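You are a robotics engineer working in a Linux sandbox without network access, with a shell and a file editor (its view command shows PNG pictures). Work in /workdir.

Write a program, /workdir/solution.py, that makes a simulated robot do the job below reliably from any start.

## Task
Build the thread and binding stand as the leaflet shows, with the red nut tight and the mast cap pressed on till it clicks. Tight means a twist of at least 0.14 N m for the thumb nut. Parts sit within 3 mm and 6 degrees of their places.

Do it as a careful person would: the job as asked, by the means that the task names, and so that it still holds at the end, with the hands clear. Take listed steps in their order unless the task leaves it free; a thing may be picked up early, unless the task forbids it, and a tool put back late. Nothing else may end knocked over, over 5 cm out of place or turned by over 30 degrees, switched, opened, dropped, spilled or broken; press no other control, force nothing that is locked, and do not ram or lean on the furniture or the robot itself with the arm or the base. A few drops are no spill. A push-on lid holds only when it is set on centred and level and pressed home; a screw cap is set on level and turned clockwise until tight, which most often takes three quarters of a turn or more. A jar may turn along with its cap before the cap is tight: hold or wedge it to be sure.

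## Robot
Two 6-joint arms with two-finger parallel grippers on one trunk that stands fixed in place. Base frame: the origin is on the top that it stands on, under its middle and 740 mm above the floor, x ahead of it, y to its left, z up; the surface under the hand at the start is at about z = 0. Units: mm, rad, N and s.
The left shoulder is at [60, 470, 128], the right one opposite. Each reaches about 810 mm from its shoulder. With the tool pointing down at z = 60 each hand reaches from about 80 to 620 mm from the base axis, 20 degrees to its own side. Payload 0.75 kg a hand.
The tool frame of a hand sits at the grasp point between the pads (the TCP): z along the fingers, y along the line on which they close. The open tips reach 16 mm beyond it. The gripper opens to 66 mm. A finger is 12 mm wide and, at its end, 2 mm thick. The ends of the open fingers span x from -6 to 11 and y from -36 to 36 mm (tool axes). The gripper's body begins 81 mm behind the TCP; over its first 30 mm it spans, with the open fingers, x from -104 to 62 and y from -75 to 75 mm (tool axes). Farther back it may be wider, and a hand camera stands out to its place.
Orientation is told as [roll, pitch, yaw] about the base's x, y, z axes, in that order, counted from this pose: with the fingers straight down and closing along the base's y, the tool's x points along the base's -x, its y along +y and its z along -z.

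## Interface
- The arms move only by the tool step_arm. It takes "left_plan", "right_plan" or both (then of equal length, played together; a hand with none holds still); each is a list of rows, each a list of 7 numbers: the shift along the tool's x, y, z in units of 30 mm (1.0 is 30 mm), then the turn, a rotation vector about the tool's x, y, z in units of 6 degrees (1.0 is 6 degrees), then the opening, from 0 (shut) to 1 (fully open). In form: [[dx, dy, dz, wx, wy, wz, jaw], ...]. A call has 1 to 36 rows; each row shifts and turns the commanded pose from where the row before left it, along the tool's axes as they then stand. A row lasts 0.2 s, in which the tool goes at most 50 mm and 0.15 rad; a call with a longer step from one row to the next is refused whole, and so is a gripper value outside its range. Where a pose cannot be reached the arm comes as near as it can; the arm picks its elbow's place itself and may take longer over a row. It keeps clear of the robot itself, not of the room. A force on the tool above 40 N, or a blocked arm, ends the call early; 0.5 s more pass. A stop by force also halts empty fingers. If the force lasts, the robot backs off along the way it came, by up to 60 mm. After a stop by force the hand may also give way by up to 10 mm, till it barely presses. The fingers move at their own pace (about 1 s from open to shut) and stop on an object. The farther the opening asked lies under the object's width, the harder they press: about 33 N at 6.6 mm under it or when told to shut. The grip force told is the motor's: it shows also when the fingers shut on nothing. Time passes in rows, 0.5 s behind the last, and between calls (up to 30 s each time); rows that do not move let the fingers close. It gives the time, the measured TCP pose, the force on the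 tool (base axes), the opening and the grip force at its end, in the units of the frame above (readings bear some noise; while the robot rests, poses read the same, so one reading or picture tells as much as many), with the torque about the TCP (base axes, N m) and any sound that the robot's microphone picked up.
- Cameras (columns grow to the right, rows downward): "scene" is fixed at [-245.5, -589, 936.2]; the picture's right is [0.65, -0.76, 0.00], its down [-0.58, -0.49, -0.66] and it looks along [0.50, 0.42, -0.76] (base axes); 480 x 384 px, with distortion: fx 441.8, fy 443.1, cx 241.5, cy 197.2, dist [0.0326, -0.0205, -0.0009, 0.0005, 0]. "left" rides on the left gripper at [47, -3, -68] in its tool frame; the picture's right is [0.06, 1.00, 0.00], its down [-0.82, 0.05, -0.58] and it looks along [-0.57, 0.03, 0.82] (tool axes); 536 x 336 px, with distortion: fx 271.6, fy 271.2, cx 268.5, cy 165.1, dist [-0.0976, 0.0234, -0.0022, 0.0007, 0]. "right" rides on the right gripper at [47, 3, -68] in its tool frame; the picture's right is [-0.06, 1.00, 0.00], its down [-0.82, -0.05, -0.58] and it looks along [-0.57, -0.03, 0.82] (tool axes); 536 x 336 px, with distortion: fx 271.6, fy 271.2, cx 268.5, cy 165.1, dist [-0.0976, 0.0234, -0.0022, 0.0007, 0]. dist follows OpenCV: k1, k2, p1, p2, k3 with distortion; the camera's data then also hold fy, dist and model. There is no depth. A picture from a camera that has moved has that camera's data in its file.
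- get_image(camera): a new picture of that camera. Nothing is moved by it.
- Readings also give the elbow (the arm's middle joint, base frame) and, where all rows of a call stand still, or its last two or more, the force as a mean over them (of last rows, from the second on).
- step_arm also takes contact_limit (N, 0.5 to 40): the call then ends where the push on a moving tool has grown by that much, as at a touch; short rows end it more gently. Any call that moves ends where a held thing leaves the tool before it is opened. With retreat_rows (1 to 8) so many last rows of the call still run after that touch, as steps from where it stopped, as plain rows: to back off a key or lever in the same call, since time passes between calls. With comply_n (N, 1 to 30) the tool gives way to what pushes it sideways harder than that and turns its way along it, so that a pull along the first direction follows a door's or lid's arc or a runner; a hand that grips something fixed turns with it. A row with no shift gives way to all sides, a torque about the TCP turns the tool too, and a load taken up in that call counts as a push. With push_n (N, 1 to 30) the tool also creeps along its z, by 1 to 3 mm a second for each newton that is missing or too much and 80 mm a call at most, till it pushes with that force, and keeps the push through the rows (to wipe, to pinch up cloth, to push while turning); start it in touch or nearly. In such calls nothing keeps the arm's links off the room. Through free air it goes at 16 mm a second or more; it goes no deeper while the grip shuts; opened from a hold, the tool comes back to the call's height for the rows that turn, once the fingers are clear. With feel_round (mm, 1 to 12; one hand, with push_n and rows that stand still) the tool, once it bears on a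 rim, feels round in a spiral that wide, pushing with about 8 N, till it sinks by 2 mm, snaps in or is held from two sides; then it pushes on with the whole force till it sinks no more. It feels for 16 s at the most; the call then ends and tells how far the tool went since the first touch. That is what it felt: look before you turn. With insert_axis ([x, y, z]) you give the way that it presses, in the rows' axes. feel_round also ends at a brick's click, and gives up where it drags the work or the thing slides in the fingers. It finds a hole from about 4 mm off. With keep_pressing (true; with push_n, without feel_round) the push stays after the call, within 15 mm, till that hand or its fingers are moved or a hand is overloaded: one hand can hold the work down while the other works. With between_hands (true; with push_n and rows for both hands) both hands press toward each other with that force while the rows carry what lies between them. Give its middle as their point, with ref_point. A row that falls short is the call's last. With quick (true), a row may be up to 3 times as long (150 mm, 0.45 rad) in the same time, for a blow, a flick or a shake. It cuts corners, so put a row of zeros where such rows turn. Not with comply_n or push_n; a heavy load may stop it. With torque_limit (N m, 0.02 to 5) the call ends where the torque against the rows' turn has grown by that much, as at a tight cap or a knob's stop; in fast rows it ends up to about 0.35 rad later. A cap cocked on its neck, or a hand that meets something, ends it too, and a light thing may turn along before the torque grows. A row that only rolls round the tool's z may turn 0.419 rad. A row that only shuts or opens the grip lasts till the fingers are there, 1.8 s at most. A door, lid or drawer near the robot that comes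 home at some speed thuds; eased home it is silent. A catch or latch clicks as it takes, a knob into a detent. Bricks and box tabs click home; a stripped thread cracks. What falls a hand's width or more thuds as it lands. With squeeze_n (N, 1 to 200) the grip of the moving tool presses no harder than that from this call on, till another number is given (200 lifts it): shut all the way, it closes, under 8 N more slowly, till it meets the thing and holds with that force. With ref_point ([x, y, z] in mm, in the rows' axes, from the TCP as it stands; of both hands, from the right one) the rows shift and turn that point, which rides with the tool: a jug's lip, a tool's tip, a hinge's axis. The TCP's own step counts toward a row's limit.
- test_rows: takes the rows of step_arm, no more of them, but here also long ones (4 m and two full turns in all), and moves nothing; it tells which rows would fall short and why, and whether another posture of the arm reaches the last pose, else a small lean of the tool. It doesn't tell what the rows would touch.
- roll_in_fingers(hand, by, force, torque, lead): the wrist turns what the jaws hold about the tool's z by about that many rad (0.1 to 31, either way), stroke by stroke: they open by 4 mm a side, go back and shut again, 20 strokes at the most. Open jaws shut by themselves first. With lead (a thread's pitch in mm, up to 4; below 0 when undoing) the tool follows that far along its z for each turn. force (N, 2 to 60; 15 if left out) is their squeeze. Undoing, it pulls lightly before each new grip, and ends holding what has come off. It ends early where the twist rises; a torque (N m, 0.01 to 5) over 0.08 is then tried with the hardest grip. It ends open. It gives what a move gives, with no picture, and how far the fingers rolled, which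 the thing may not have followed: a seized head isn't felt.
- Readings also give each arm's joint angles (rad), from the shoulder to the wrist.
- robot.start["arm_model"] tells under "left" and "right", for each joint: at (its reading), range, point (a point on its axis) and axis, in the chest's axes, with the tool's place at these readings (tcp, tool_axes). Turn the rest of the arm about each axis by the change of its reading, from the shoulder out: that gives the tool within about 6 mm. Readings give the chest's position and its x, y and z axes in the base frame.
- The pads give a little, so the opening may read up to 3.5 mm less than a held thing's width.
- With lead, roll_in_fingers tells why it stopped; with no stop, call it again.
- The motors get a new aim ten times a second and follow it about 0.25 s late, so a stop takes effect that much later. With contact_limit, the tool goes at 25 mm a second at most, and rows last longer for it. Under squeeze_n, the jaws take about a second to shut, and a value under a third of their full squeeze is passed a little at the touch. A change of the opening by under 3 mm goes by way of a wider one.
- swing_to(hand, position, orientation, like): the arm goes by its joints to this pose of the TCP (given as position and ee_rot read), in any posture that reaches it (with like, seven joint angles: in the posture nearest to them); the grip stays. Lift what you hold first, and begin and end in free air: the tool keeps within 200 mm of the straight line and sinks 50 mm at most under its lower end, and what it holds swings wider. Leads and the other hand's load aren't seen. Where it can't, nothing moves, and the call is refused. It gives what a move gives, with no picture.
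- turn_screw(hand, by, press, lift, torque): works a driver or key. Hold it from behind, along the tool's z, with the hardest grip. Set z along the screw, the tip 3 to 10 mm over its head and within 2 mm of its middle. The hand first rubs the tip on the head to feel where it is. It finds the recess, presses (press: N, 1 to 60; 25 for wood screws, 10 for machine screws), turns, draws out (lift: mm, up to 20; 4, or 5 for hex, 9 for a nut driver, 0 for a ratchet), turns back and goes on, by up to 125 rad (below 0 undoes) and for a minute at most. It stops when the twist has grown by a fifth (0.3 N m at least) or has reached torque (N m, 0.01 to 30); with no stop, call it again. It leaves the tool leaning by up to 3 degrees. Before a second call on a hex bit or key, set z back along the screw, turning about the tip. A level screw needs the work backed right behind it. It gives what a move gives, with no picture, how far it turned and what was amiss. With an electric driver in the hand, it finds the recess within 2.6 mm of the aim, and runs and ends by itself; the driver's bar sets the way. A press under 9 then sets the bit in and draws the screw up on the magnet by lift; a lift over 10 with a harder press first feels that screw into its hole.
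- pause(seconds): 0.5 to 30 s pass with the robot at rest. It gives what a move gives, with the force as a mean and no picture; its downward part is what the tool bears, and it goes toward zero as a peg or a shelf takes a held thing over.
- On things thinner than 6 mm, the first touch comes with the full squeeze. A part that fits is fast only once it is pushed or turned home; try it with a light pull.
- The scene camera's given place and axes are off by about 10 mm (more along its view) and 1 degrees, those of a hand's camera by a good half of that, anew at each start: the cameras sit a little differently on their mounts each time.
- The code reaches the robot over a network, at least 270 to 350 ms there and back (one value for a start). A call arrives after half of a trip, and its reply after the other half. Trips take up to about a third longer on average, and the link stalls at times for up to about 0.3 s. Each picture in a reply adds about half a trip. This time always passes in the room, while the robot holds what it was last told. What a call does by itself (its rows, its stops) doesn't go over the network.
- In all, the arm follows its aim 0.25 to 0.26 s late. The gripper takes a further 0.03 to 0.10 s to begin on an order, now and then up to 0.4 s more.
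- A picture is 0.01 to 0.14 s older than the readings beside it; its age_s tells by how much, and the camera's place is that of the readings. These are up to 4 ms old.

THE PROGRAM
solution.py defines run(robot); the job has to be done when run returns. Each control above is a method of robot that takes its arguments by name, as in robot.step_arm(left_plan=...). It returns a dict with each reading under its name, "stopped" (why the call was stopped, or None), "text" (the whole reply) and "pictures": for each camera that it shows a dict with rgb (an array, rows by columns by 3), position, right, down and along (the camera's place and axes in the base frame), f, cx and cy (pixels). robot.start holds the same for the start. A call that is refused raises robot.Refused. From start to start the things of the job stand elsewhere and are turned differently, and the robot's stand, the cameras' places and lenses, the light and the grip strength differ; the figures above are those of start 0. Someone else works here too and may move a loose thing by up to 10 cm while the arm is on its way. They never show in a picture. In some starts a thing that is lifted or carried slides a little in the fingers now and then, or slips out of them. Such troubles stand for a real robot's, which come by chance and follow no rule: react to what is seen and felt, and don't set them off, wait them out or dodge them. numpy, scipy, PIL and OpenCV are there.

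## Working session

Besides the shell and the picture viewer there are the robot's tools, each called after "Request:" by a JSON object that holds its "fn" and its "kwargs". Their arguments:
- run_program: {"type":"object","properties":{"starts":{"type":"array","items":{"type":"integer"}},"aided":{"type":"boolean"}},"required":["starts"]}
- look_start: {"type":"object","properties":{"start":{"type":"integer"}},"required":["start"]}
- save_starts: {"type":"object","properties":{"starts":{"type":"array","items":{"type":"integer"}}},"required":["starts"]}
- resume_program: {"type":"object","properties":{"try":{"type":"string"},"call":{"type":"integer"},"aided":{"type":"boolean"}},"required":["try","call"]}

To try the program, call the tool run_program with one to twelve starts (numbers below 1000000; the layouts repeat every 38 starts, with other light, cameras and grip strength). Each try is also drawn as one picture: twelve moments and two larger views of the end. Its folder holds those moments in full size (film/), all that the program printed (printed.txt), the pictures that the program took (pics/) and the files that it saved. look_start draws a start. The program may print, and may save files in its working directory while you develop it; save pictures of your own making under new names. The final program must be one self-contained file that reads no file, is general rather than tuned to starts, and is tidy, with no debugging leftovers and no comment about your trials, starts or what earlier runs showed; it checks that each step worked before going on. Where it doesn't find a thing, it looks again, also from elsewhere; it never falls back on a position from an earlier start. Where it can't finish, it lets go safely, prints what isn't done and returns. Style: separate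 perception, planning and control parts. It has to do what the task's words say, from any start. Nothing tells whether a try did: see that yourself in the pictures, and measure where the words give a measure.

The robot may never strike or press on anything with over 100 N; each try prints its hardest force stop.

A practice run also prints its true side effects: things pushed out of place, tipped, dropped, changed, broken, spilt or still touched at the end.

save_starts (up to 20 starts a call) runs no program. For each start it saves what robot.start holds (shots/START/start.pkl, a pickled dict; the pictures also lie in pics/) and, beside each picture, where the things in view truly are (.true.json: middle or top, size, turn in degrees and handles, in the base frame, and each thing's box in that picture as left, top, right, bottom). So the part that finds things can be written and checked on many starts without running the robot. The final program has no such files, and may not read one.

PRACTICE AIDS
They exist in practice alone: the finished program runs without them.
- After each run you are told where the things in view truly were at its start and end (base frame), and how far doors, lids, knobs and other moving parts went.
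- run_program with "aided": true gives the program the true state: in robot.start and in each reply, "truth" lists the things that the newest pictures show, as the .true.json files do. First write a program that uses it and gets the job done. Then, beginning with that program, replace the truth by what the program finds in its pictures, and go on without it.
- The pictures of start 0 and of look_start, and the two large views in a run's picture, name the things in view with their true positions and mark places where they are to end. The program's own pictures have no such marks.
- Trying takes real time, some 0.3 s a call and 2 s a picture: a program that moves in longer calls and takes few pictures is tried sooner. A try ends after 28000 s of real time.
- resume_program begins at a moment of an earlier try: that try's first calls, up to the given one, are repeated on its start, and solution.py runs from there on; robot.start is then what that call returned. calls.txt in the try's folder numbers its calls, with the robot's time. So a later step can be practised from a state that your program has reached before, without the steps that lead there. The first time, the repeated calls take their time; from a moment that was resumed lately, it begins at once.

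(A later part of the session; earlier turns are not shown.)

```bash
cd /workdir && cat src/30_camera.py src/35_world.py
```

```text
# ======================================================================================
# Perception 1: pictures, and fitting a shape's edges to them
# ======================================================================================

def grown(mask, pixels):
    return cv2.dilate(mask, cv2.getStructuringElement(cv2.MORPH_ELLIPSE, (2 * pixels + 1,) * 2))


class Picture:
    """A picture with its lens. `pose` is the camera's best known pose, `told` the robot's own figure."""

    def __init__(self, camera, data, opening=0.0, other_arm=None):
        self.camera, self.opening, self.other_arm, self.fits = camera, opening, other_arm, []
        self.focal = np.array([data["f"], data.get("fy", data["f"])])
        self.middle = np.array([data["cx"], data["cy"]])
        self.lens = np.array(data.get("dist", np.zeros(5)), float)
        axes = Rotation.from_matrix(np.array([data["right"], data["down"], data["along"]], float).T)
        self.told = self.pose = self.tool = pose(data["position"], axes.as_matrix())
        self.image = cv2.GaussianBlur(np.asarray(data["rgb"], np.float32), (0, 0), 0.6)
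        self.size = np.array(self.image.shape[1::-1])
        self.blocked = np.zeros(self.image.shape[:2], np.uint8)
        bright = self.image.reshape(-1, 3)[::7]
        bright = bright[bright.min(axis=1) >= np.percentile(bright.min(axis=1), 70)]
        self.image *= 200 / np.maximum(np.median(bright, axis=0), 60)
        red, green, blue = np.log(self.image + 8).transpose(2, 0, 1)
        self.shades = np.stack([red - green, blue - green, np.log((self.image.mean(axis=2) + 8) / 208)], axis=-1)
        smooth = cv2.GaussianBlur(self.image, (0, 0), 0.9)
        across, down = (cv2.Sobel(smooth, -1, i, 1 - i) / 8 for i in (1, 0))
        self.structure = np.stack([(a * b).mean(axis=2) for a, b in
                                   ((across, across), (across, down), (down, down))], axis=-1)

    @property
    def eye(self):
        return self.pose[:3, 3]

    def pixels(self, local):
        depth = np.maximum(local[..., 2], 5)
        x, y = np.clip(local[..., 0] / depth, -1.6, 1.6), np.clip(local[..., 1] / depth, -1.2, 1.2)
        k1, k2, p1, p2, k3 = self.lens
        r2 = x * x + y * y
        gain = 1 + r2 * (k1 + r2 * (k2 + r2 * k3))
        return self.middle + self.focal * np.stack([x * gain + 2 * p1 * x * y + p2 * (r2 + 2 * x * x),
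                                                    y * gain + p1 * (r2 + 2 * y * y) + 2 * p2 * x * y], axis=-1)

    def project(self, points):
        return self.pixels(to_local(self.pose, points))

    def slopes(self, points):
        """Pixels, and their change per mm along the base axes: (n, 2) and (n, 2, 3)."""
        pixels = self.project(points)
        return pixels, np.stack([(self.project(points + 0.01 * axis) - pixels) * 100 for axis in np.eye(3)], axis=-1)

    def at_height(self, pixels, z):
        """Where the pixels' rays meet a level plane; NaN for rays that do not."""
        matrix = np.array([[self.focal[0], 0, self.middle[0]], [0, self.focal[1], self.middle[1]], [0, 0, 1]])
        flat = cv2.undistortPoints(np.array(pixels, float).reshape(-1, 1, 2), matrix, self.lens)[:, 0]
        rays = np.c_[flat, np.ones(len(flat))] @ self.pose[:3, :3].T
        reach = (z - self.eye[2]) / np.where(np.abs(rays[:, 2]) < 1e-6, np.nan, rays[:, 2])
        return self.eye + rays * np.where(reach > 0, reach, np.nan)[:, None]

    def shows(self, points, masked=True, border=4):
        local = to_local(self.pose, points)
        pixels = self.pixels(local)
        inside = ((pixels >= border) & (pixels <= self.size - 1 - border)).all(axis=-1) & (local[..., 2] > 25)
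        spots = np.rint(pixels * inside[..., None]).astype(int)
        return inside & (self.blocked[spots[..., 1], spots[..., 0]] * masked == 0)

    def spans_gap(self, points, directions):
        """Which edge points run across the gap between the fingers, where these cannot hide them."""
        local = to_local(self.tool, points)
        return ((np.abs(local[:, 1]) < self.opening / 2 + 1) & (local[:, 2] < PAD[2])
                & (np.abs(directions @ self.tool[:3, 1]) > 0.4))

    def silhouette(self, hulls, frame):
        mask = np.zeros_like(self.blocked)
        for hull in hulls:
            local = to_local(self.pose, to_world(frame, hull))
            if local[:, 2].max() > 10:
                corners = np.rint(self.pixels(local) * 8).astype(np.int32)
                cv2.fillConvexPoly(mask, cv2.convexHull(corners), 1, shift=3)
        return mask

    def block_fingers(self, tool, margin):
        self.tool = tool
        hulls = [hull for corners in FINGER_HULLS for hull in finger_places(corners, self.opening)]
        shares = np.linspace(0, 1, 8)[:, None, None, None]
        hulls = [(hull[:, None] * shares + hull * (1 - shares)).reshape(-1, 3) for hull in hulls]
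        self.blocked |= grown(self.silhouette(hulls, tool), margin)

    def arm_silhouette(self):
        mask = np.zeros_like(self.blocked)
        local = to_local(self.pose, self.other_arm.centres)
        for centre, pixel, radius in zip(local, self.pixels(local), self.other_arm.radii):
            if centre[2] > radius:
                cv2.circle(mask, np.rint(pixel).astype(int).tolist(), int(1.25 * (radius + 2) * self.focal[0] / centre[2]), 1, -1)
        return mask

    def edge_quality(self, pixels, normals, masked):
        """How well the picture has an edge across each normal; clutter counts as nothing."""
        spots = np.clip(np.rint(pixels).astype(int), 0, self.size - 1)
        xx, xy, yy = np.moveaxis(self.structure[spots[..., 1], spots[..., 0]], -1, 0)
        across = normals[..., 0] ** 2 * xx + 2 * normals[..., 0] * normals[..., 1] * xy + normals[..., 1] ** 2 * yy
        excess = np.sqrt(np.maximum(across, 0)) - 1.5 * np.sqrt(np.maximum(xx + yy - across, 0))
        return np.tanh(excess / 5) * (self.blocked[spots[..., 1], spots[..., 0]] * masked == 0)

    def nearest_edges(self, pixels, normals, reach):
        """Offset along each normal to the best edge within reach, and its contrast per pixel."""
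        steps = np.arange(-reach - 1, reach + 1.01, 0.5)
        profile = 0
        for side in (-0.8, 0, 0.8):
            spots = (pixels + side * normals[:, ::-1] * (1, -1))[:, None] + steps[:, None] * normals[:, None]
            profile = profile + cv2.remap(self.image, spots.astype(np.float32), None, cv2.INTER_CUBIC,
                                          borderMode=cv2.BORDER_REPLICATE) / 3
        slope, steps = norm(profile[:, 2:] - profile[:, :-2]) / math.sqrt(3), steps[1:-1]
        peaks = (slope[:, 1:-1] >= slope[:, :-2]) & (slope[:, 1:-1] > slope[:, 2:])
        merit = peaks * np.sqrt(slope[:, 1:-1]) * np.exp(-0.5 * (steps[1:-1] / (0.6 * reach)) ** 2)
        rows, best = np.arange(len(pixels)), merit.argmax(axis=1) + 1
        before, peak, after = (slope[rows, best + i] for i in (-1, 0, 1))
        offsets = steps[best] + 0.25 * (before - after) / np.minimum(before - 2 * peak + after, -1e-6)
        found = merit.max(axis=1) > 0
        return np.where(found, offsets, 0), np.where(found, peak, 0)


class Fit:
    """Fits a shape to a picture's edges. `spread` is the covariance of its pose relative to the camera
    (shift of its origin, then turn, in base axes); `blockers` are (shape, pose) that may hide it."""

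    def __init__(self, picture, shape, frame, spread, blockers=()):
        self.picture, self.shape, self.start, self.spread = picture, shape, frame, spread
        self.blockers = [(solid, where) for solid, where in blockers if self.may_hide(solid, where)]
        self.blockers.append((picture.other_arm, np.eye(4)))
        self.change = np.zeros(6)
        self.support, self.match, self.surprise = 0.0, 0.0, 0.0
        self.trace()

    @property
    def frame(self):
        return pose(self.start[:3, 3] + self.change[:3], turn(self.change[3:]) @ self.start[:3, :3])

    def may_hide(self, solid, where):
        sights = [to_world(frame, shape.centre) - self.picture.eye
                  for shape, frame in ((self.shape, self.start), (solid, where))]
        near, far = norm(sights[0]), norm(sights[1])
        apart = math.acos(np.clip(sights[0] @ sights[1] / near / far, -1, 1))
        return apart < 1.5 * (self.shape.radius / near + solid.radius / far) + 0.05

    def trace(self):
        """Works out which edge points should show."""
        picture, frame = self.picture, self.frame
        eye = to_local(frame, picture.eye)
        local, directions = self.shape.outline(eye, min(2.5 / picture.focal[0], 0.2 * self.shape.radius / norm(eye)))
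        points = to_world(frame, local)
        between = picture.spans_gap(points, directions @ frame[:3, :3].T)
        keep = picture.shows(points, ~between)
        for solid, where in self.blockers:
            keep[keep] = ~solid.hides(to_local(where, points[keep]), to_local(where, picture.eye), margin=-0.5)
        self.share = keep.sum() / max(len(keep), 1)
        self.local, self.directions, self.between = local[keep], directions[keep], between[keep]

    def linearise(self):
        """Pixels and normals of the edge points, and each pixel's change with the pose: (n, 2, 6)."""
        frame = self.frame
        points = to_world(frame, self.local)
        pixels, slopes = self.picture.slopes(points)
        tangents = np.einsum("nij,nj->ni", slopes, self.directions @ frame[:3, :3].T)
        normals = tangents[:, ::-1] * (-1, 1) / (norm(tangents)[:, None] + 1e-9)
        return pixels, normals, np.concatenate([slopes, np.cross((points - frame[:3, 3])[:, None], slopes)], axis=-1)

    def seek(self):
        """Moves the outline in its three least certain ways to where it meets the edges best."""
        stride = max(1, len(self.local) // 120)
        pixels, normals, rates, masked = (values[::stride] for values in (*self.linearise(), ~self.between))
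        variances, axes = np.linalg.eigh(self.spread)
        root = axes * np.sqrt(np.maximum(variances, 0))
        rows = np.einsum("ni,nij->nj", normals, rates)
        ways = root @ np.linalg.svd(rows @ root, full_matrices=False)[2][:3].T
        swings = np.percentile(np.abs(rows @ ways), 95, axis=0) + 1e-6
        reach = np.minimum(3.5 * swings, 50)
        if reach.max() < 2.5:
            return
        step = 1.3
        while np.prod(2 * (reach // step) + 1) > 12000:
            step *= 1.15
        grid = np.stack(np.meshgrid(*(np.arange(-count, count + 1) * step / swing
                                      for count, swing in zip(reach // step, swings))), axis=-1).reshape(-1, 3)
        grid = grid[norm(grid) < 3.7]
        moved = pixels + (grid @ (rates @ ways).reshape(-1, 3).T).reshape(len(grid), -1, 2)
        merit = self.picture.edge_quality(moved, normals, masked).mean(axis=1) - 0.012 * norm(grid) ** 2
        self.change = self.change + ways @ grid[merit.argmax()]
        self.trace()

    def refine(self, reaches=(3, 2, 1.5)):
        """Gauss-Newton on the nearest edges. Leaves the measurement as `weight` and `pull`."""
        for reach in reaches:
            if len(self.local) < 10:
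                return False
            pixels, normals, _ = self.linearise()
            offsets, contrast = self.picture.nearest_edges(pixels, normals, reach)
            targets = pixels + offsets[:, None] * normals
            trust = np.clip((contrast - 1.5) / 10, 0, 1) * 3 / reach ** 2
            for _ in range(3):
                pixels, _, rates = self.linearise()
                misses = ((targets - pixels) * normals).sum(axis=1)
                rows = np.einsum("ni,nij->nj", normals, rates)
                weights = trust / (1 + (misses / (0.35 * reach)) ** 2)
                self.weight = rows.T @ (rows * weights[:, None])
                self.pull = rows.T @ (weights * (misses + rows @ self.change))
                self.change = self.spread @ np.linalg.solve(np.eye(6) + self.weight @ self.spread, self.pull)
            if reach > 2:
                self.trace()
        self.support = float(np.mean((np.abs(misses) < 0.9) & (contrast > 2.5)))
        self.match = float(np.mean(np.exp(-(misses / 0.8) ** 2) * np.tanh(contrast / 5)))
        self.surprise = float(self.change @ np.linalg.solve(self.spread + 1e-9 * np.eye(6), self.change))
        return True


# ======================================================================================
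# Perception 2: one Kalman filter for the arms' reading errors and the poses of all things
# ======================================================================================

SHOULDERS = {"left": np.array([60.0, 470.0, 128.0]), "right": np.array([60.0, -470.0, 128.0])}
OTHER = {"left": "right", "right": "left"}


def tool_reading(reply, side):
    return pose(reply[side + "_position"], Rotation.from_euler("xyz", reply[side + "_ee_rot"]).as_matrix() @ TOOL_DOWN)


def twist_at(point):
    """Carries a twist from the base's origin to a point."""
    return np.block([[np.eye(3), -skew(point)], [np.zeros((3, 3)), np.eye(3)]])


class Filter:
    def __init__(self):
        self.mean, self.spread = np.zeros(0), np.zeros((0, 0))

    def add(self, deviations):
        part = slice(len(self.mean), len(self.mean) + len(deviations))
        self.mean = np.pad(self.mean, (0, len(deviations)))
        self.spread = np.pad(self.spread, (0, len(deviations)))
        self.forget(part, deviations)
        return part

    def forget(self, part, deviations):
        self.spread[part, :] = self.spread[:, part] = 0
        self.loosen(part, deviations)

    def loosen(self, part, deviations):
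        self.spread[part, part] += np.diag(np.square(deviations))

    def fade(self, part, kept, deviations):
        """Lets states drift back toward zero with the given standing deviations."""
        self.mean[part] *= kept
        self.spread[part, :] *= kept[:, None]
        self.spread[:, part] *= kept
        self.loosen(part, deviations * np.sqrt(1 - kept ** 2))

    def measure(self, rates, weight, pull):
        """Takes in a measurement in information form; rates tell how the states change it."""
        cross = self.spread @ rates.T
        gain = cross @ np.linalg.inv(np.eye(len(weight)) + weight @ rates @ cross)
        self.mean = self.mean + gain @ pull
        self.spread = self.spread - gain @ weight @ cross.T
        self.spread = (self.spread + self.spread.T) / 2


class Body:
    """Something with a pose that hangs, with six error states, on a parent (None: the table)."""

    def __init__(self, states, parent, local, deviations):
        self.states, self.part = states, states.add(deviations)
        self.parent, self.anchor = parent, local

    def hang(self, parent, local, deviations):
        self.parent, self.anchor = parent, local
        self.states.mean[self.part] = 0
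        self.states.forget(self.part, deviations)

    def pass_to(self, parent, deviations):
        """Changes the parent where the body stands, and keeps what is known about it."""
        where, rates = self.pose, self.rates()
        self.parent, self.anchor = parent, (where if parent is None else inverse(parent.pose) @ where)
        self.states.mean[self.part] = 0
        change = np.eye(len(self.states.mean))
        change[self.part] = np.linalg.solve(self.rates()[:, self.part], rates - (parent.rates() if parent else 0))
        self.states.spread = change @ self.states.spread @ change.T
        self.states.loosen(self.part, deviations)

    def shake(self, frame, deviations):
        """Allows that the body has moved by so much along and about the axes of a frame."""
        twists = twist_at(-frame[:3, 3]) @ np.kron(np.eye(2), frame[:3, :3]) * deviations
        errors = np.linalg.solve(self.rates()[:, self.part], twists)
        self.states.spread[self.part, self.part] += errors @ errors.T

    def move_to(self, frame):
        """Puts the body at a pose and leaves the doubt about it as it is."""
        self.anchor = inverse(self.parent.pose) @ frame if self.parent else frame
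        self.states.mean[self.part] = 0

    @property
    def local(self):
        error = self.states.mean[self.part]
        return self.anchor @ pose(error[:3], turn(error[3:]))

    @property
    def pose(self):
        return self.parent.pose @ self.local if self.parent else self.local

    @property
    def position(self):
        return self.pose[:3, 3]

    def rates(self):
        """Twist of the body per unit of each state."""
        rates = self.parent.rates() if self.parent else np.zeros((6, len(self.states.mean)))
        where = self.pose
        axes = where[:3, :3] @ turn(-self.states.mean[self.part][3:])
        rates[:, self.part] = twist_at(-where[:3, 3]) @ np.kron(np.eye(2), axes)
        return rates


class ArmModel:
    """Where an arm truly is: its readings plus joint offsets, flex under weight, play and a shifted foot."""

    OFFSETS = np.array([0.012, 0.008, 0.007, 0.04, 0.03, 0.045])
    FLEX = np.array([1e-4, 0.0015, 0.002, 0.005, 0.004, 0.004])
    PLAY = np.array([0.0007, 0.0007, 0.001, 0.002, 0.002, 0.002])

    def __init__(self, states, side, reply):
        self.states, self.side = states, side
        self.offsets, self.flex, self.play = (states.add(d) for d in (self.OFFSETS, self.FLEX, self.PLAY))
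        self.foot = states.add([6, 4, 3])
        states.mean[self.flex][4] = -0.005
        self.reading = solve_joints(SHOULDERS[side], tool_reading(reply, side))
        self.load = self.torques(self.reading)
        self.cache = (None, None)
        self.mount = inverse(tool_reading(reply, side)) @ Picture(side, reply["pictures"][side]).told
        self.camera = Body(states, self, self.mount, [5, 4, 6, 0.007, 0.007, 0.007])
        self.opening = reply[side + "_opening"]

    def torques(self, joints):
        return gravity_torques(link_frames(SHOULDERS[self.side], joints))

    def read(self, tool):
        joints = solve_joints(SHOULDERS[self.side], tool)
        if np.isfinite(joints).all():
            moved = np.abs(joints - self.reading)
            self.states.fade(self.play, np.exp(-moved / 0.3 - moved.max() / 1.5), self.PLAY)
            self.reading, self.load = joints, self.torques(joints)

    def errors(self, load):
        mean = self.states.mean
        return mean[self.offsets] + mean[self.play] + mean[self.flex] * load

    @property
    def joints(self):
        return self.reading + self.errors(self.load)

    @property
    def shoulder(self):
        return SHOULDERS[self.side] + self.states.mean[self.foot]

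    @property
    def frames(self):
        shoulder, joints = self.shoulder, self.joints
        key = (*shoulder, *joints)
        if key != self.cache[0]:
            self.cache = (key, link_frames(shoulder, joints))
        return self.cache[1]

    @property
    def pose(self):
        return self.frames[6]

    def rates(self):
        rates, twists = np.zeros((6, len(self.states.mean))), joint_twists(self.frames)
        rates[:, self.offsets] = rates[:, self.play] = twists
        rates[:, self.flex] = twists * self.load
        rates[:3, self.foot] = np.eye(3)
        return rates

    def balls(self, postures=None):
        frames = self.frames if postures is None else link_frames(self.shoulder, np.nan_to_num(postures))
        centres, radii = arm_balls(frames, np.vstack([HAND_BALLS, finger_balls(self.opening)]))
        return Balls(centres.reshape(-1, 3), np.tile(radii, len(centres)))
```

```bash
cd /workdir && cat src/38_scene.py src/50_space.py
```

```text
# ======================================================================================
# Perception 3: finding things by colour and following them by their edges
# ======================================================================================

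# log(red / green), log(blue / green), leeway of both, and the range of log brightness (table: 0)
COLOURS = {
    "base": (-0.12, 0.10, 0.07, -1.0, -0.25), "disc": (-0.19, 0.12, 0.08, -0.6, 0.3),
    "blue cone": (-0.36, 0.55, 0.22, -1.7, -0.3), "yellow cone": (0.06, -1.05, 0.3, -1.3, 0.0),
    "foam": (0.42, -0.82, 0.2, -1.0, 0.0), "felt": (-0.62, -0.42, 0.22, -1.6, -0.5),
    "guide": (-0.6, 0.01, 0.24, -1.6, -0.4), "nut": (1.05, 0.04, 0.42, -1.6, -0.4),
    "collar": (0.22, -0.8, 0.34, -1.7, 0.0), "roll": (0.01, 0.06, 0.12, -2.6, -1.1),
    "plate": (-0.02, 0.03, 0.08, -1.8, -0.75), "holder": (-0.04, 0.05, 0.08, -1.6, -0.5),
    "cap": (-0.02, 0.05, 0.1, -2.3, -0.8)}
COUNTS = {"pin": 2, "plate": 2, "foam": 2, "holder": 2, "disc": 2}
TURN_MATTERS = ("base", "rack", "guide", "mast", "leaflet")
TABLE = ((-90, 800), (-780, 660))
HELD_CREEP = np.array([0.15, 0.05, 0.15, 0.003, 0.005, 0.002])     # along and about the tool's axes
HELD_SLIDE = np.array([3.0, 0.2, 3.0, 0.02, 0.06, 0.01])


def colour_mask(picture, kind):
    red, blue, leeway, darkest, brightest = COLOURS[kind]
    shades = picture.shades
    return ((np.hypot(shades[..., 0] - red, shades[..., 1] - blue) < leeway)
            & (shades[..., 2] > darkest) & (shades[..., 2] < brightest))


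def stands_out(picture, kind, frame, free):
    """Whether a thing's silhouette has its colour, and most of what lies round it has another."""
    body = picture.silhouette(SHAPES[kind].hulls, frame)
    inner, ring = (grown(1 - body, 1) == 0) & free, (grown(body, 5) > grown(body, 2)) & free
    if not inner.any() or not ring.any():
        return False
    unlike = norm((picture.shades[ring] - np.median(picture.shades[inner], axis=0)) * (3, 3, 1))
    return colour_mask(picture, kind)[inner].mean() > 0.55 and np.mean(unlike > (0.6 if kind == "cap" else 0.25)) > 0.55


def resting(kind, across):
    """Deviations of a thing that lies on something level."""
    return [across, across, 0.02, 1e-4, 1e-4, across / 200 if kind in TURN_MATTERS else 1e-5]


class Thing(Body):
    """A part. `place` is "table", "rack", "hand" or "stand"; `evidence` counts good sightings."""

    def __init__(self, states, kind, parent, local, deviations, place="table"):
        super().__init__(states, parent, local, deviations)
        self.kind, self.shape, self.place, self.evidence = kind, SHAPES[kind], place, 0.0


class World:
    def __init__(self, start):
        self.states = Filter()
        self.arms = {side: ArmModel(self.states, side, start) for side in SHOULDERS}
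        self.things = []
        self.trial = Body(self.states, None, np.eye(4), np.zeros(6))
        self.sought, self.last_seen = set(COLOURS), {}
        self.fixtures = [(SHAPES["arm foot"], pose((*shoulder[:2], 0))) for shoulder in SHOULDERS.values()]
        self.fixtures.append((SHAPES["post"], pose()))

    def add(self, kind, parent, local, deviations, place="table"):
        self.things.append(Thing(self.states, kind, parent, local, deviations, place))
        return self.things[-1]

    def all(self, kind, *places):
        """The things of a kind, the best attested first."""
        found = [thing for thing in self.things if thing.kind == kind and (not places or thing.place in places)]
        return sorted(found, key=lambda thing: -thing.evidence)

    def one(self, kind):
        return next(iter(self.all(kind)), None)

    def solid_things(self):
        return [thing for thing in self.things if thing.evidence > 1.2 or thing.place != "table" or thing.kind not in COLOURS]

    def forget(self, thing):
        self.last_seen[thing.kind] = thing.position
        self.things = [other for other in self.things if other is not thing]

    def grasp(self, thing, arm, grip):
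        """Hangs a thing on the hand whose fingers have just shut on it and drawn it to their middle."""
        tips = to_world(thing.pose @ grip, PAD)
        thing.pass_to(arm, [0.3, 0.3, 0.2, 0.006, 0.006, 0.006])
        thing.place = "hand"
        thing.shake(arm.pose @ pose(PAD), [0, 5, 0, 0.01, 0, 0])
        rates = arm.pose[:3, 1] @ self.relative_spread(thing, arm, tips)[0][:3]
        weight = np.array([[1 / 0.4 ** 2]])
        self.states.measure(rates[None], weight, -weight[0] * to_local(arm.pose, tips)[1])

    def disturb(self, base, pole):
        """Allows that the base has crept, and that a pole has rocked in its socket."""
        self.states.loosen(base.part, resting("base", 0.05) * np.array([1, 1, 0, 0, 0, 1]))
        if pole:
            pole.shake(pole.pose @ pose((0, 0, 10)), [0, 0, 0, 0.002, 0.002, 0])

    def relative_spread(self, body, other, point):
        rates = twist_at(point) @ (body.rates() - other.rates())
        return rates, rates @ self.states.spread @ rates.T

    def prepare(self, picture, body, shape):
        """A fit for a body, with the rates of its measurement and the doubt that no picture removes."""
        camera = self.arms[picture.camera].camera
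        picture.pose, frame = camera.pose, body.pose
        rates, spread = self.relative_spread(body, camera, frame[:3, 3])
        sight = to_world(frame, shape.centre) - picture.eye
        floor = np.diag([(0.03 + 0.0005 * norm(sight)) ** 2] * 3 + [0.003 ** 2] * 3)
        floor[:3, :3] += 0.005 ** 2 * np.outer(sight, sight)
        carry = twist_at(frame[:3, 3] - to_world(frame, shape.centre))
        floor = carry @ floor @ carry.T
        blockers = [(thing.shape, thing.pose) for thing in self.things if thing is not body]
        return Fit(picture, shape, frame, spread + floor, blockers), rates, floor

    def accept(self, fit, rates, floor):
        damping = np.linalg.inv(np.eye(6) + fit.weight @ floor)
        self.states.measure(rates, damping @ fit.weight, damping @ fit.pull)
        fit.picture.pose = self.arms[fit.picture.camera].camera.pose

    def calibrate_fingers(self, picture):
        """Places the camera relative to the fingers by their edges."""
        arm = self.arms[picture.camera]
        picture.pose, picture.blocked[:] = arm.camera.pose, 0
        rates, spread = self.relative_spread(arm, arm.camera, arm.pose[:3, 3])
        floor = np.diag(np.square([0.3, 0.3, 0.4, 0.003, 0.003, 0.003]))
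        fit = Fit(picture, jaws_shape(picture.opening), arm.pose, spread + floor)
        fit.seek()
        good = fit.refine((5, 3, 2, 1.5)) and fit.support > 0.85 and fit.surprise < 30
        if good:
            self.accept(fit, rates, floor)
        return good

    def aim(self, picture):
        """Sets the camera's arm to its posture in the picture and marks what the robot itself hides."""
        arm = self.arms[picture.camera]
        arm.read(picture.told @ inverse(arm.mount))
        picture.pose, picture.blocked[:] = arm.camera.pose, 0
        picture.block_fingers(arm.pose, 4)

    def track(self, picture, thing):
        """Measures a known thing. True if it is there, False if it should show but does not fit, else None."""
        if thing.kind == "leaflet" or norm(thing.position - picture.eye) > (750 if thing.kind == "base" else 600):
            return None
        if thing.place == "hand":
            return self.track_held(picture, thing)
        fit, rates, floor = self.prepare(picture, thing, thing.shape)
        if len(fit.local) < 16 or (fit.share < 0.3 and thing.place == "table" and thing.kind in COLOURS.keys() - {"base"}):
            return None
        fit.seek()
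        good = fit.refine() and fit.support > 0.55 and fit.surprise < 25
        if good and thing.place == "table" and thing.kind in COLOURS and thing.evidence < 4:
            good = stands_out(picture, thing.kind, fit.frame, picture.blocked == 0)
        picture.fits.append((fit, good, thing.kind))
        if good:
            self.accept(fit, rates, floor)
            thing.evidence += fit.support * fit.share
        return good

    def track_held(self, picture, thing):
        """Measures a thing in the fingers, where it may have slid or swung about the fingertips."""
        tips = thing.parent.pose @ pose(PAD - (0, 0, 2))
        known, spread = thing.pose, self.states.spread.copy()
        trials = []
        swings = (None, 0, *(side * 0.15 * step for step in range(1, 6) for side in (-1, 1)))
        end_on = thing.kind == "pin" and thing.parent.side == picture.camera
        for swing in swings[:1] if end_on else swings:
            self.states.spread = spread.copy()
            thing.move_to(tips @ pose(rotation=about(1, swing or 0)) @ inverse(tips) @ known)
            thing.shake(tips, HELD_CREEP if swing is None else HELD_SLIDE)
            fit, rates, floor = self.prepare(picture, thing, thing.shape)
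            if len(fit.local) >= 16:
                fit.seek()
                if fit.refine():
                    merit = fit.match - 0.004 * fit.surprise - (0 if swing is None else 0.04 + 0.1 * abs(swing))
                    trials.append((merit, fit, rates, floor, self.states.spread))
            if swing == 0 and (not trials or max(trial[1].support for trial in trials) > 0.7):
                break
        self.states.spread = spread
        thing.move_to(known)
        if not trials:
            return None
        _, fit, rates, floor, spread = max(trials, key=lambda trial: trial[0])
        picture.fits.append((fit, fit.support > 0.55, thing.kind))
        if fit.support > 0.55:
            self.states.spread = spread
            thing.move_to(fit.start)
            self.accept(fit, rates, floor)
        return fit.support > 0.55

    def absorb(self, picture):
        """Updates everything that a picture shows; returns the things that were measured."""
        self.aim(picture)
        order = sorted(self.things, key=lambda thing: (thing.kind not in COLOURS, -thing.shape.radius))
        verdicts = {thing: self.track(picture, thing) for thing in order}
        free = (picture.blocked | picture.arm_silhouette()) == 0
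        for shape, frame in self.fixtures:
            free &= grown(picture.silhouette(shape.hulls, frame), 3) == 0
        for thing, verdict in verdicts.items():
            if verdict is False and thing.place == "table" and self.is_gone(picture, thing):
                self.forget(thing)
            elif verdict is not False or thing.place != "table" or thing.kind not in COLOURS:
                free &= grown(picture.silhouette(thing.shape.hulls, thing.pose), 2) == 0
        found = [thing for kind in COLOURS if kind in self.sought for thing in self.discover(picture, kind, free)]
        picture.free = free
        return [thing for thing, verdict in verdicts.items() if verdict] + found

    def is_gone(self, picture, thing):
        """Whether the picture shows bare table where the thing should be."""
        area = (picture.silhouette(thing.shape.hulls, thing.pose) > 0) & (picture.blocked == 0)
        if thing.kind not in COLOURS or area.sum() < 40:
            return False
        shades = picture.shades[area]
        return np.mean((shades[:, 2] > -0.35) & (norm(shades[:, :2]) < 0.06)) > 0.75

    def discover(self, picture, kind, free):
        """New things of a kind among the free pixels, which shrink by what is found."""
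        colour, found, shape = colour_mask(picture, kind), [], SHAPES[kind]
        blobs = cv2.morphologyEx((colour & free).astype(np.uint8), cv2.MORPH_OPEN, np.ones((3, 3), np.uint8))
        count, labels, stats, centres = cv2.connectedComponentsWithStats(blobs)
        for blob in np.argsort(-stats[1:, 4])[:8] + 1:
            spot = picture.at_height(centres[blob], shape.centre[2])[0]
            if (stats[blob, 4] < 14 or not all(low < v < high for v, (low, high) in zip(spot, TABLE))
                    or norm(spot - picture.eye) > 620):
                continue
            yaw = 0.0
            if kind == "guide":
                cloud = picture.at_height(np.argwhere(labels == blob)[:, ::-1], shape.centre[2])
                along = np.linalg.eigh(np.cov(np.nan_to_num(cloud[:, :2] - spot[:2]).T))[1][:, 1]
                yaw = wrap(math.atan2(along[1], along[0]) - np.pi / 2, np.pi)
            frame = pose((*spot[:2], 0), about(2, yaw))
            if not 0.2 < stats[blob, 4] / (picture.silhouette(shape.hulls, frame).sum() + 1) < 2.5:
                continue
            frame = self.cover(picture, shape, frame, np.where(colour & free, 1.0, -1.0 * free))
            thing = self.confirm(picture, kind, frame, free)
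            if thing:
                free &= grown(picture.silhouette(shape.hulls, thing.pose), 2) == 0
                found.append(thing)
        return found

    @staticmethod
    def cover(picture, shape, frame, merit):
        """Shifts a shape over the table till its silhouette covers the most merit."""
        for reach in (0.6, 0.15, 0.05):
            mask = picture.silhouette(shape.hulls, frame)
            left, top, width, height = cv2.boundingRect(mask)
            if not width:
                break
            pad = int(reach * max(width, height)) + 2
            area = np.pad(merit.astype(np.float32), pad)[top:top + height + 2 * pad, left:left + width + 2 * pad]
            scores = cv2.matchTemplate(area, mask[top:top + height, left:left + width].astype(np.float32), cv2.TM_CCORR)
            steps = np.arange(-pad, pad + 1)
            shift = np.array(cv2.minMaxLoc(scores - 0.02 * np.hypot(steps, steps[:, None]))[3]) - pad
            middle = np.array([left + width / 2, top + height / 2])
            ends = picture.at_height([middle, middle + shift], shape.centre[2])
            frame = shifted(frame, np.nan_to_num(ends[1] - ends[0]))
        return frame

    def confirm(self, picture, kind, frame, free):
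        """Adds a thing near this pose if its edges and colour bear it out."""
        shape = SHAPES[kind]
        rivals = [thing for thing in self.things if thing.place == "table" and thing.kind in COLOURS
                  and norm(thing.position - frame[:3, 3]) < thing.shape.high[0] + shape.high[0] - 4]
        self.trial.hang(None, frame, resting(kind, 10))
        fit, rates, floor = self.prepare(picture, self.trial, shape)
        fit.blockers = [(solid, where) for solid, where in fit.blockers
                        if all(norm(where[:3, 3] - rival.position) > 0.01 for rival in rivals)]
        fit.trace()
        if not fit.refine((10, 7, 5, 3, 2, 1.5) if kind == "base" else (4, 3, 2, 1.5)):
            return None
        good = (fit.support > 0.7 and fit.share > (0.3 if kind == "base" else 0.6) and fit.surprise < 25
                and stands_out(picture, kind, fit.frame, free)
                and all(rival.kind == kind or rival.evidence < 1.5 for rival in rivals))
        picture.fits.append((fit, good, "new " + kind))
        if not good:
            return None
        self.things = [thing for thing in self.things if thing not in rivals]
        thing = self.add(kind, None, frame, resting(kind, 10))
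        self.accept(fit, self.relative_spread(thing, self.arms[picture.camera].camera, frame[:3, 3])[0], floor)
        thing.evidence = fit.support * fit.share
        return thing

    def votes(self, pictures, merit_of, points, frames):
        """For each pose, the merit that the pictures hold at the points, per point."""
        spots = (np.einsum("kij,nj->kni", frames[:, :3, :3], points) + frames[:, None, :3, 3]).astype(np.float32)
        total = np.zeros(len(frames))
        for picture in pictures:
            local = to_local(picture.pose.astype(np.float32), spots)
            pixels = np.rint(picture.pixels(local)).astype(int)
            inside = ((pixels >= 0) & (pixels < picture.size)).all(axis=-1) & (local[..., 2] < 750)
            pixels[~inside] = 0
            total += (merit_of[picture][pixels[..., 1], pixels[..., 0]] * inside).mean(axis=1)
        return total

    def find_leaflet(self, pictures):
        """The leaflet is the board that is covered in fine print."""
        merit_of = {}
        for picture in pictures:
            paper = cv2.morphologyEx(picture.shades[..., 2], cv2.MORPH_CLOSE, np.ones((9, 9)))
            marks = np.uint8((paper > -0.2) & (paper - picture.shades[..., 2] > 0.08) & picture.free)
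            printed = cv2.morphologyEx(cv2.morphologyEx(marks, cv2.MORPH_CLOSE, np.ones((21, 21))), cv2.MORPH_OPEN, np.ones((11, 11)))
            merit_of[picture] = (1.6 * printed - 0.6) * picture.free
        points = np.array([(0, y, z) for y in np.linspace(-195, 195, 9) for z in np.linspace(20, 280, 5)])
        margin = np.array([(-10, y, -15) for y in np.linspace(-195, 195, 9)]
                          + [(0, y, z) for y in (-225, 225) for z in np.linspace(20, 280, 4)])
        best = np.array([(TABLE[0][1] + 300) / 2, 0.0, 0.0])
        for reach, step in (((250, 600, 0.0), (20, 20, 1)), ((20, 20, 0.12), (5, 5, 0.04))):
            grid = best + np.stack(np.meshgrid(*(np.arange(-r, r + s / 2, s) for r, s in zip(reach, step))), -1).reshape(-1, 3)
            frames = pose(grid * (1, 1, 0), about(2, grid[:, 2]) @ about(1, LEAFLET_LEAN))
            votes = self.votes(pictures, merit_of, points, frames) - self.votes(pictures, merit_of, margin, frames) / 2
            best = grid[votes.argmax()]
        if votes.max() > 0.3:
            self.add("leaflet", None, frames[votes.argmax()], np.zeros(6))
        return votes.max()

    def find_rack(self, pictures):
        """The rack shows by the three grey poles that stand in it."""
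        merit_of = {}
        for picture in pictures:
            shades = picture.shades
            ridge = cv2.morphologyEx(np.maximum(shades[..., 2], -0.8), cv2.MORPH_BLACKHAT, np.ones((21, 21), np.uint8))
            grey = (norm(shades[..., :2]) < 0.06) & (shades[..., 2] > -0.8)
            merit_of[picture] = (np.clip(ridge * 10 - 0.7, -0.7, 1) * grey - 0.7 * ~grey) * (picture.blocked == 0)
        mast = np.array([(0, 0, z) for z in np.linspace(50, 220, 8)])
        pins = np.array([(0, y, z) for y in RACK_PIN_YS for z in np.linspace(45, 100, 4)])
        grid = np.stack(np.meshgrid(np.arange(150, TABLE[0][1] - 100, 5), np.arange(-400, 560, 5), [0]), -1).reshape(-1, 3)
        spots = grid[np.argsort(-self.votes(pictures, merit_of, mast, pose(grid)))[:25]]
        nearby = np.array([(x, y, 0) for x in (-1.25, 1.25) for y in (-1.25, 1.25)])
        frames = pose((spots[:, None] + nearby).reshape(-1, 1, 3), about(2, np.arange(0, 2 * np.pi, 0.03))).reshape(-1, 4, 4)
        votes = self.votes(pictures, merit_of, np.vstack([mast[::2], pins]), frames)
        if votes.max() > 0.8:
            rack = self.add("rack", None, frames[votes.argmax()], [2, 2, 0.02, 1e-4, 1e-4, 0.03])
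            for kind, y in (("mast", 0), ("pin", RACK_PIN_YS[0]), ("pin", RACK_PIN_YS[1])):
                slack = [0.2, 0.2, 0.05, 0.008, 0.008, 0.02 if kind == "mast" else 1e-5]
                self.add(kind, rack, pose((0, y, RACK_FLOOR)), slack, "rack")
        return votes.max()


# ======================================================================================
# Planning 1: free room and routes
# ======================================================================================

WALLS = (760.0, -770.0)
ROUTE_MARGIN, ARMS_APART = 20.0, 20.0


def load_balls(shape, local):
    """Small balls over the surface of a held thing, in tool axes."""
    points = np.vstack([hull + share * (hull[::-1] - hull) * (0, 0, 1) for hull in shape.hulls
                        for share in np.linspace(0, 0.5, 1 + int(np.ptp(hull[:, 2]) / 30))])
    points = points[np.unique(np.floor(points / 12), axis=0, return_index=True)[1]]
    return np.c_[to_world(local, points), np.ones(len(points))]


class Space:
    """The room that one arm has. `load` is a held (shape, pose in the tool frame); `ignored` things may
    be touched; without `company` the other arm is taken to make way."""

    def __init__(self, world, side, opening, load=None, ignored=(), company=True):
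        self.shoulder = world.arms[side].shoulder
        self.tool_balls = np.vstack([HAND_BALLS, finger_balls(opening)] + ([load_balls(*load)] if load else []))
        self.solids = [(thing.shape, thing.pose) for thing in world.solid_things()
                       if thing not in ignored and thing.parent is not world.arms[side]]
        self.solids += [(shape, frame) for shape, frame in world.fixtures]
        self.own_foot = world.fixtures[list(SHOULDERS).index(side)][1]
        self.other = world.arms[OTHER[side]].balls() if company else None

    def clearance(self, joints, floor=0.0, horizon=45.0):
        """The least gap in each posture, up to the horizon; the table counts as lying at z = floor."""
        centres, radii = arm_balls(link_frames(self.shoulder, joints), self.tool_balls)
        gaps = np.minimum.reduce([centres[..., 2] - floor, WALLS[0] - centres[..., 0], centres[..., 1] - WALLS[1]]) - radii
        radii = np.broadcast_to(radii, gaps.shape)
        for shape, frame in self.solids:
            local = to_local(frame, centres)
            near = (np.abs(local - shape.centre) - (shape.high - shape.centre)).max(axis=-1) < radii + horizon
            if frame is self.own_foot:
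                near[:, :len(ARM_BALLS)] = False
            if near.any():
                gaps[near] = np.minimum(gaps[near], shape.distance(local[near]) - radii[near])
        if self.other:
            apart = cdist(centres.reshape(-1, 3), self.other.centres) - self.other.radii
            gaps = np.minimum(gaps, apart.min(axis=1).reshape(gaps.shape) - radii - ARMS_APART)
        return np.minimum(gaps.min(axis=1), horizon)

    def postures(self, tools):
        """Joint angles for tool poses, and whether each is within the joints' ranges."""
        joints = solve_joints(self.shoulder, tools)
        return np.nan_to_num(joints), joint_room(joints) > 0

    def sweep(self, start, end):
        """How far the hand's corners travel between two postures, roughly."""
        return norm((end - start) * (450, 450, 400, 200, 220, 100))

    def is_clear(self, start, end, terminals):
        """Whether a joint move keeps the margin, which tapers off toward the route's tight terminals."""
        joints = np.linspace(start, end, 2 + int(self.sweep(start, end) / 14))
        wanted = np.min([np.minimum(ROUTE_MARGIN, gap - 2 + 0.15 * self.sweep(posture, joints))
                         for posture, gap in terminals], axis=0)
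        return all((self.clearance(joints[part]) >= wanted[part]).all() for part in (slice(2, None, 4), slice(None)))

    def route(self, start, goal):
        """Postures to pass on a short free way, or None: a roadmap that is checked as it is searched."""
        nodes, known = np.array([start, goal]), {}
        terminals = list(zip(nodes, self.clearance(nodes)))
        random = np.random.default_rng(0)
        for count in (0, 80, 300):
            shares = np.clip(random.uniform(-0.3, 1.3, (count, 1)), 0, 1)
            tools = forward(self.shoulder, start + shares * (goal - start))
            inward = (self.shoulder - tools[:, :3, 3]) * (1, 1, 0)
            scale = random.uniform(0.15, 1, (count, 1))
            shifts = random.uniform(0, 240, (count, 1)) * UP + random.uniform(0, 0.5, (count, 1)) * inward
            joints, valid = self.postures(shifted(tools, scale * (shifts + random.normal(0, (110, 110, 40), (count, 3)))))
            joints = joints[valid]
            nodes = np.vstack([nodes, joints[self.clearance(joints) > ROUTE_MARGIN + 4]]) if valid.any() else nodes
            lengths = self.sweep(nodes[:, None], nodes) + 30
            for edge, clear in known.items():
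                lengths[edge] = lengths[edge[::-1]] = lengths[edge] * clear
            for _ in range(100 + count):
                before = dijkstra(lengths, indices=1, return_predecessors=True)[1]
                if before[0] < 0:
                    break
                chain = [0]
                while chain[-1] != 1:
                    chain.append(before[chain[-1]])
                for edge in zip(chain, chain[1:]):
                    if edge not in known:
                        known[edge] = self.is_clear(*nodes[list(edge)], terminals)
                    if not known[edge]:
                        lengths[edge] = lengths[edge[::-1]] = 0
                        break
                else:
                    return nodes[chain[1:]]
        return None
```

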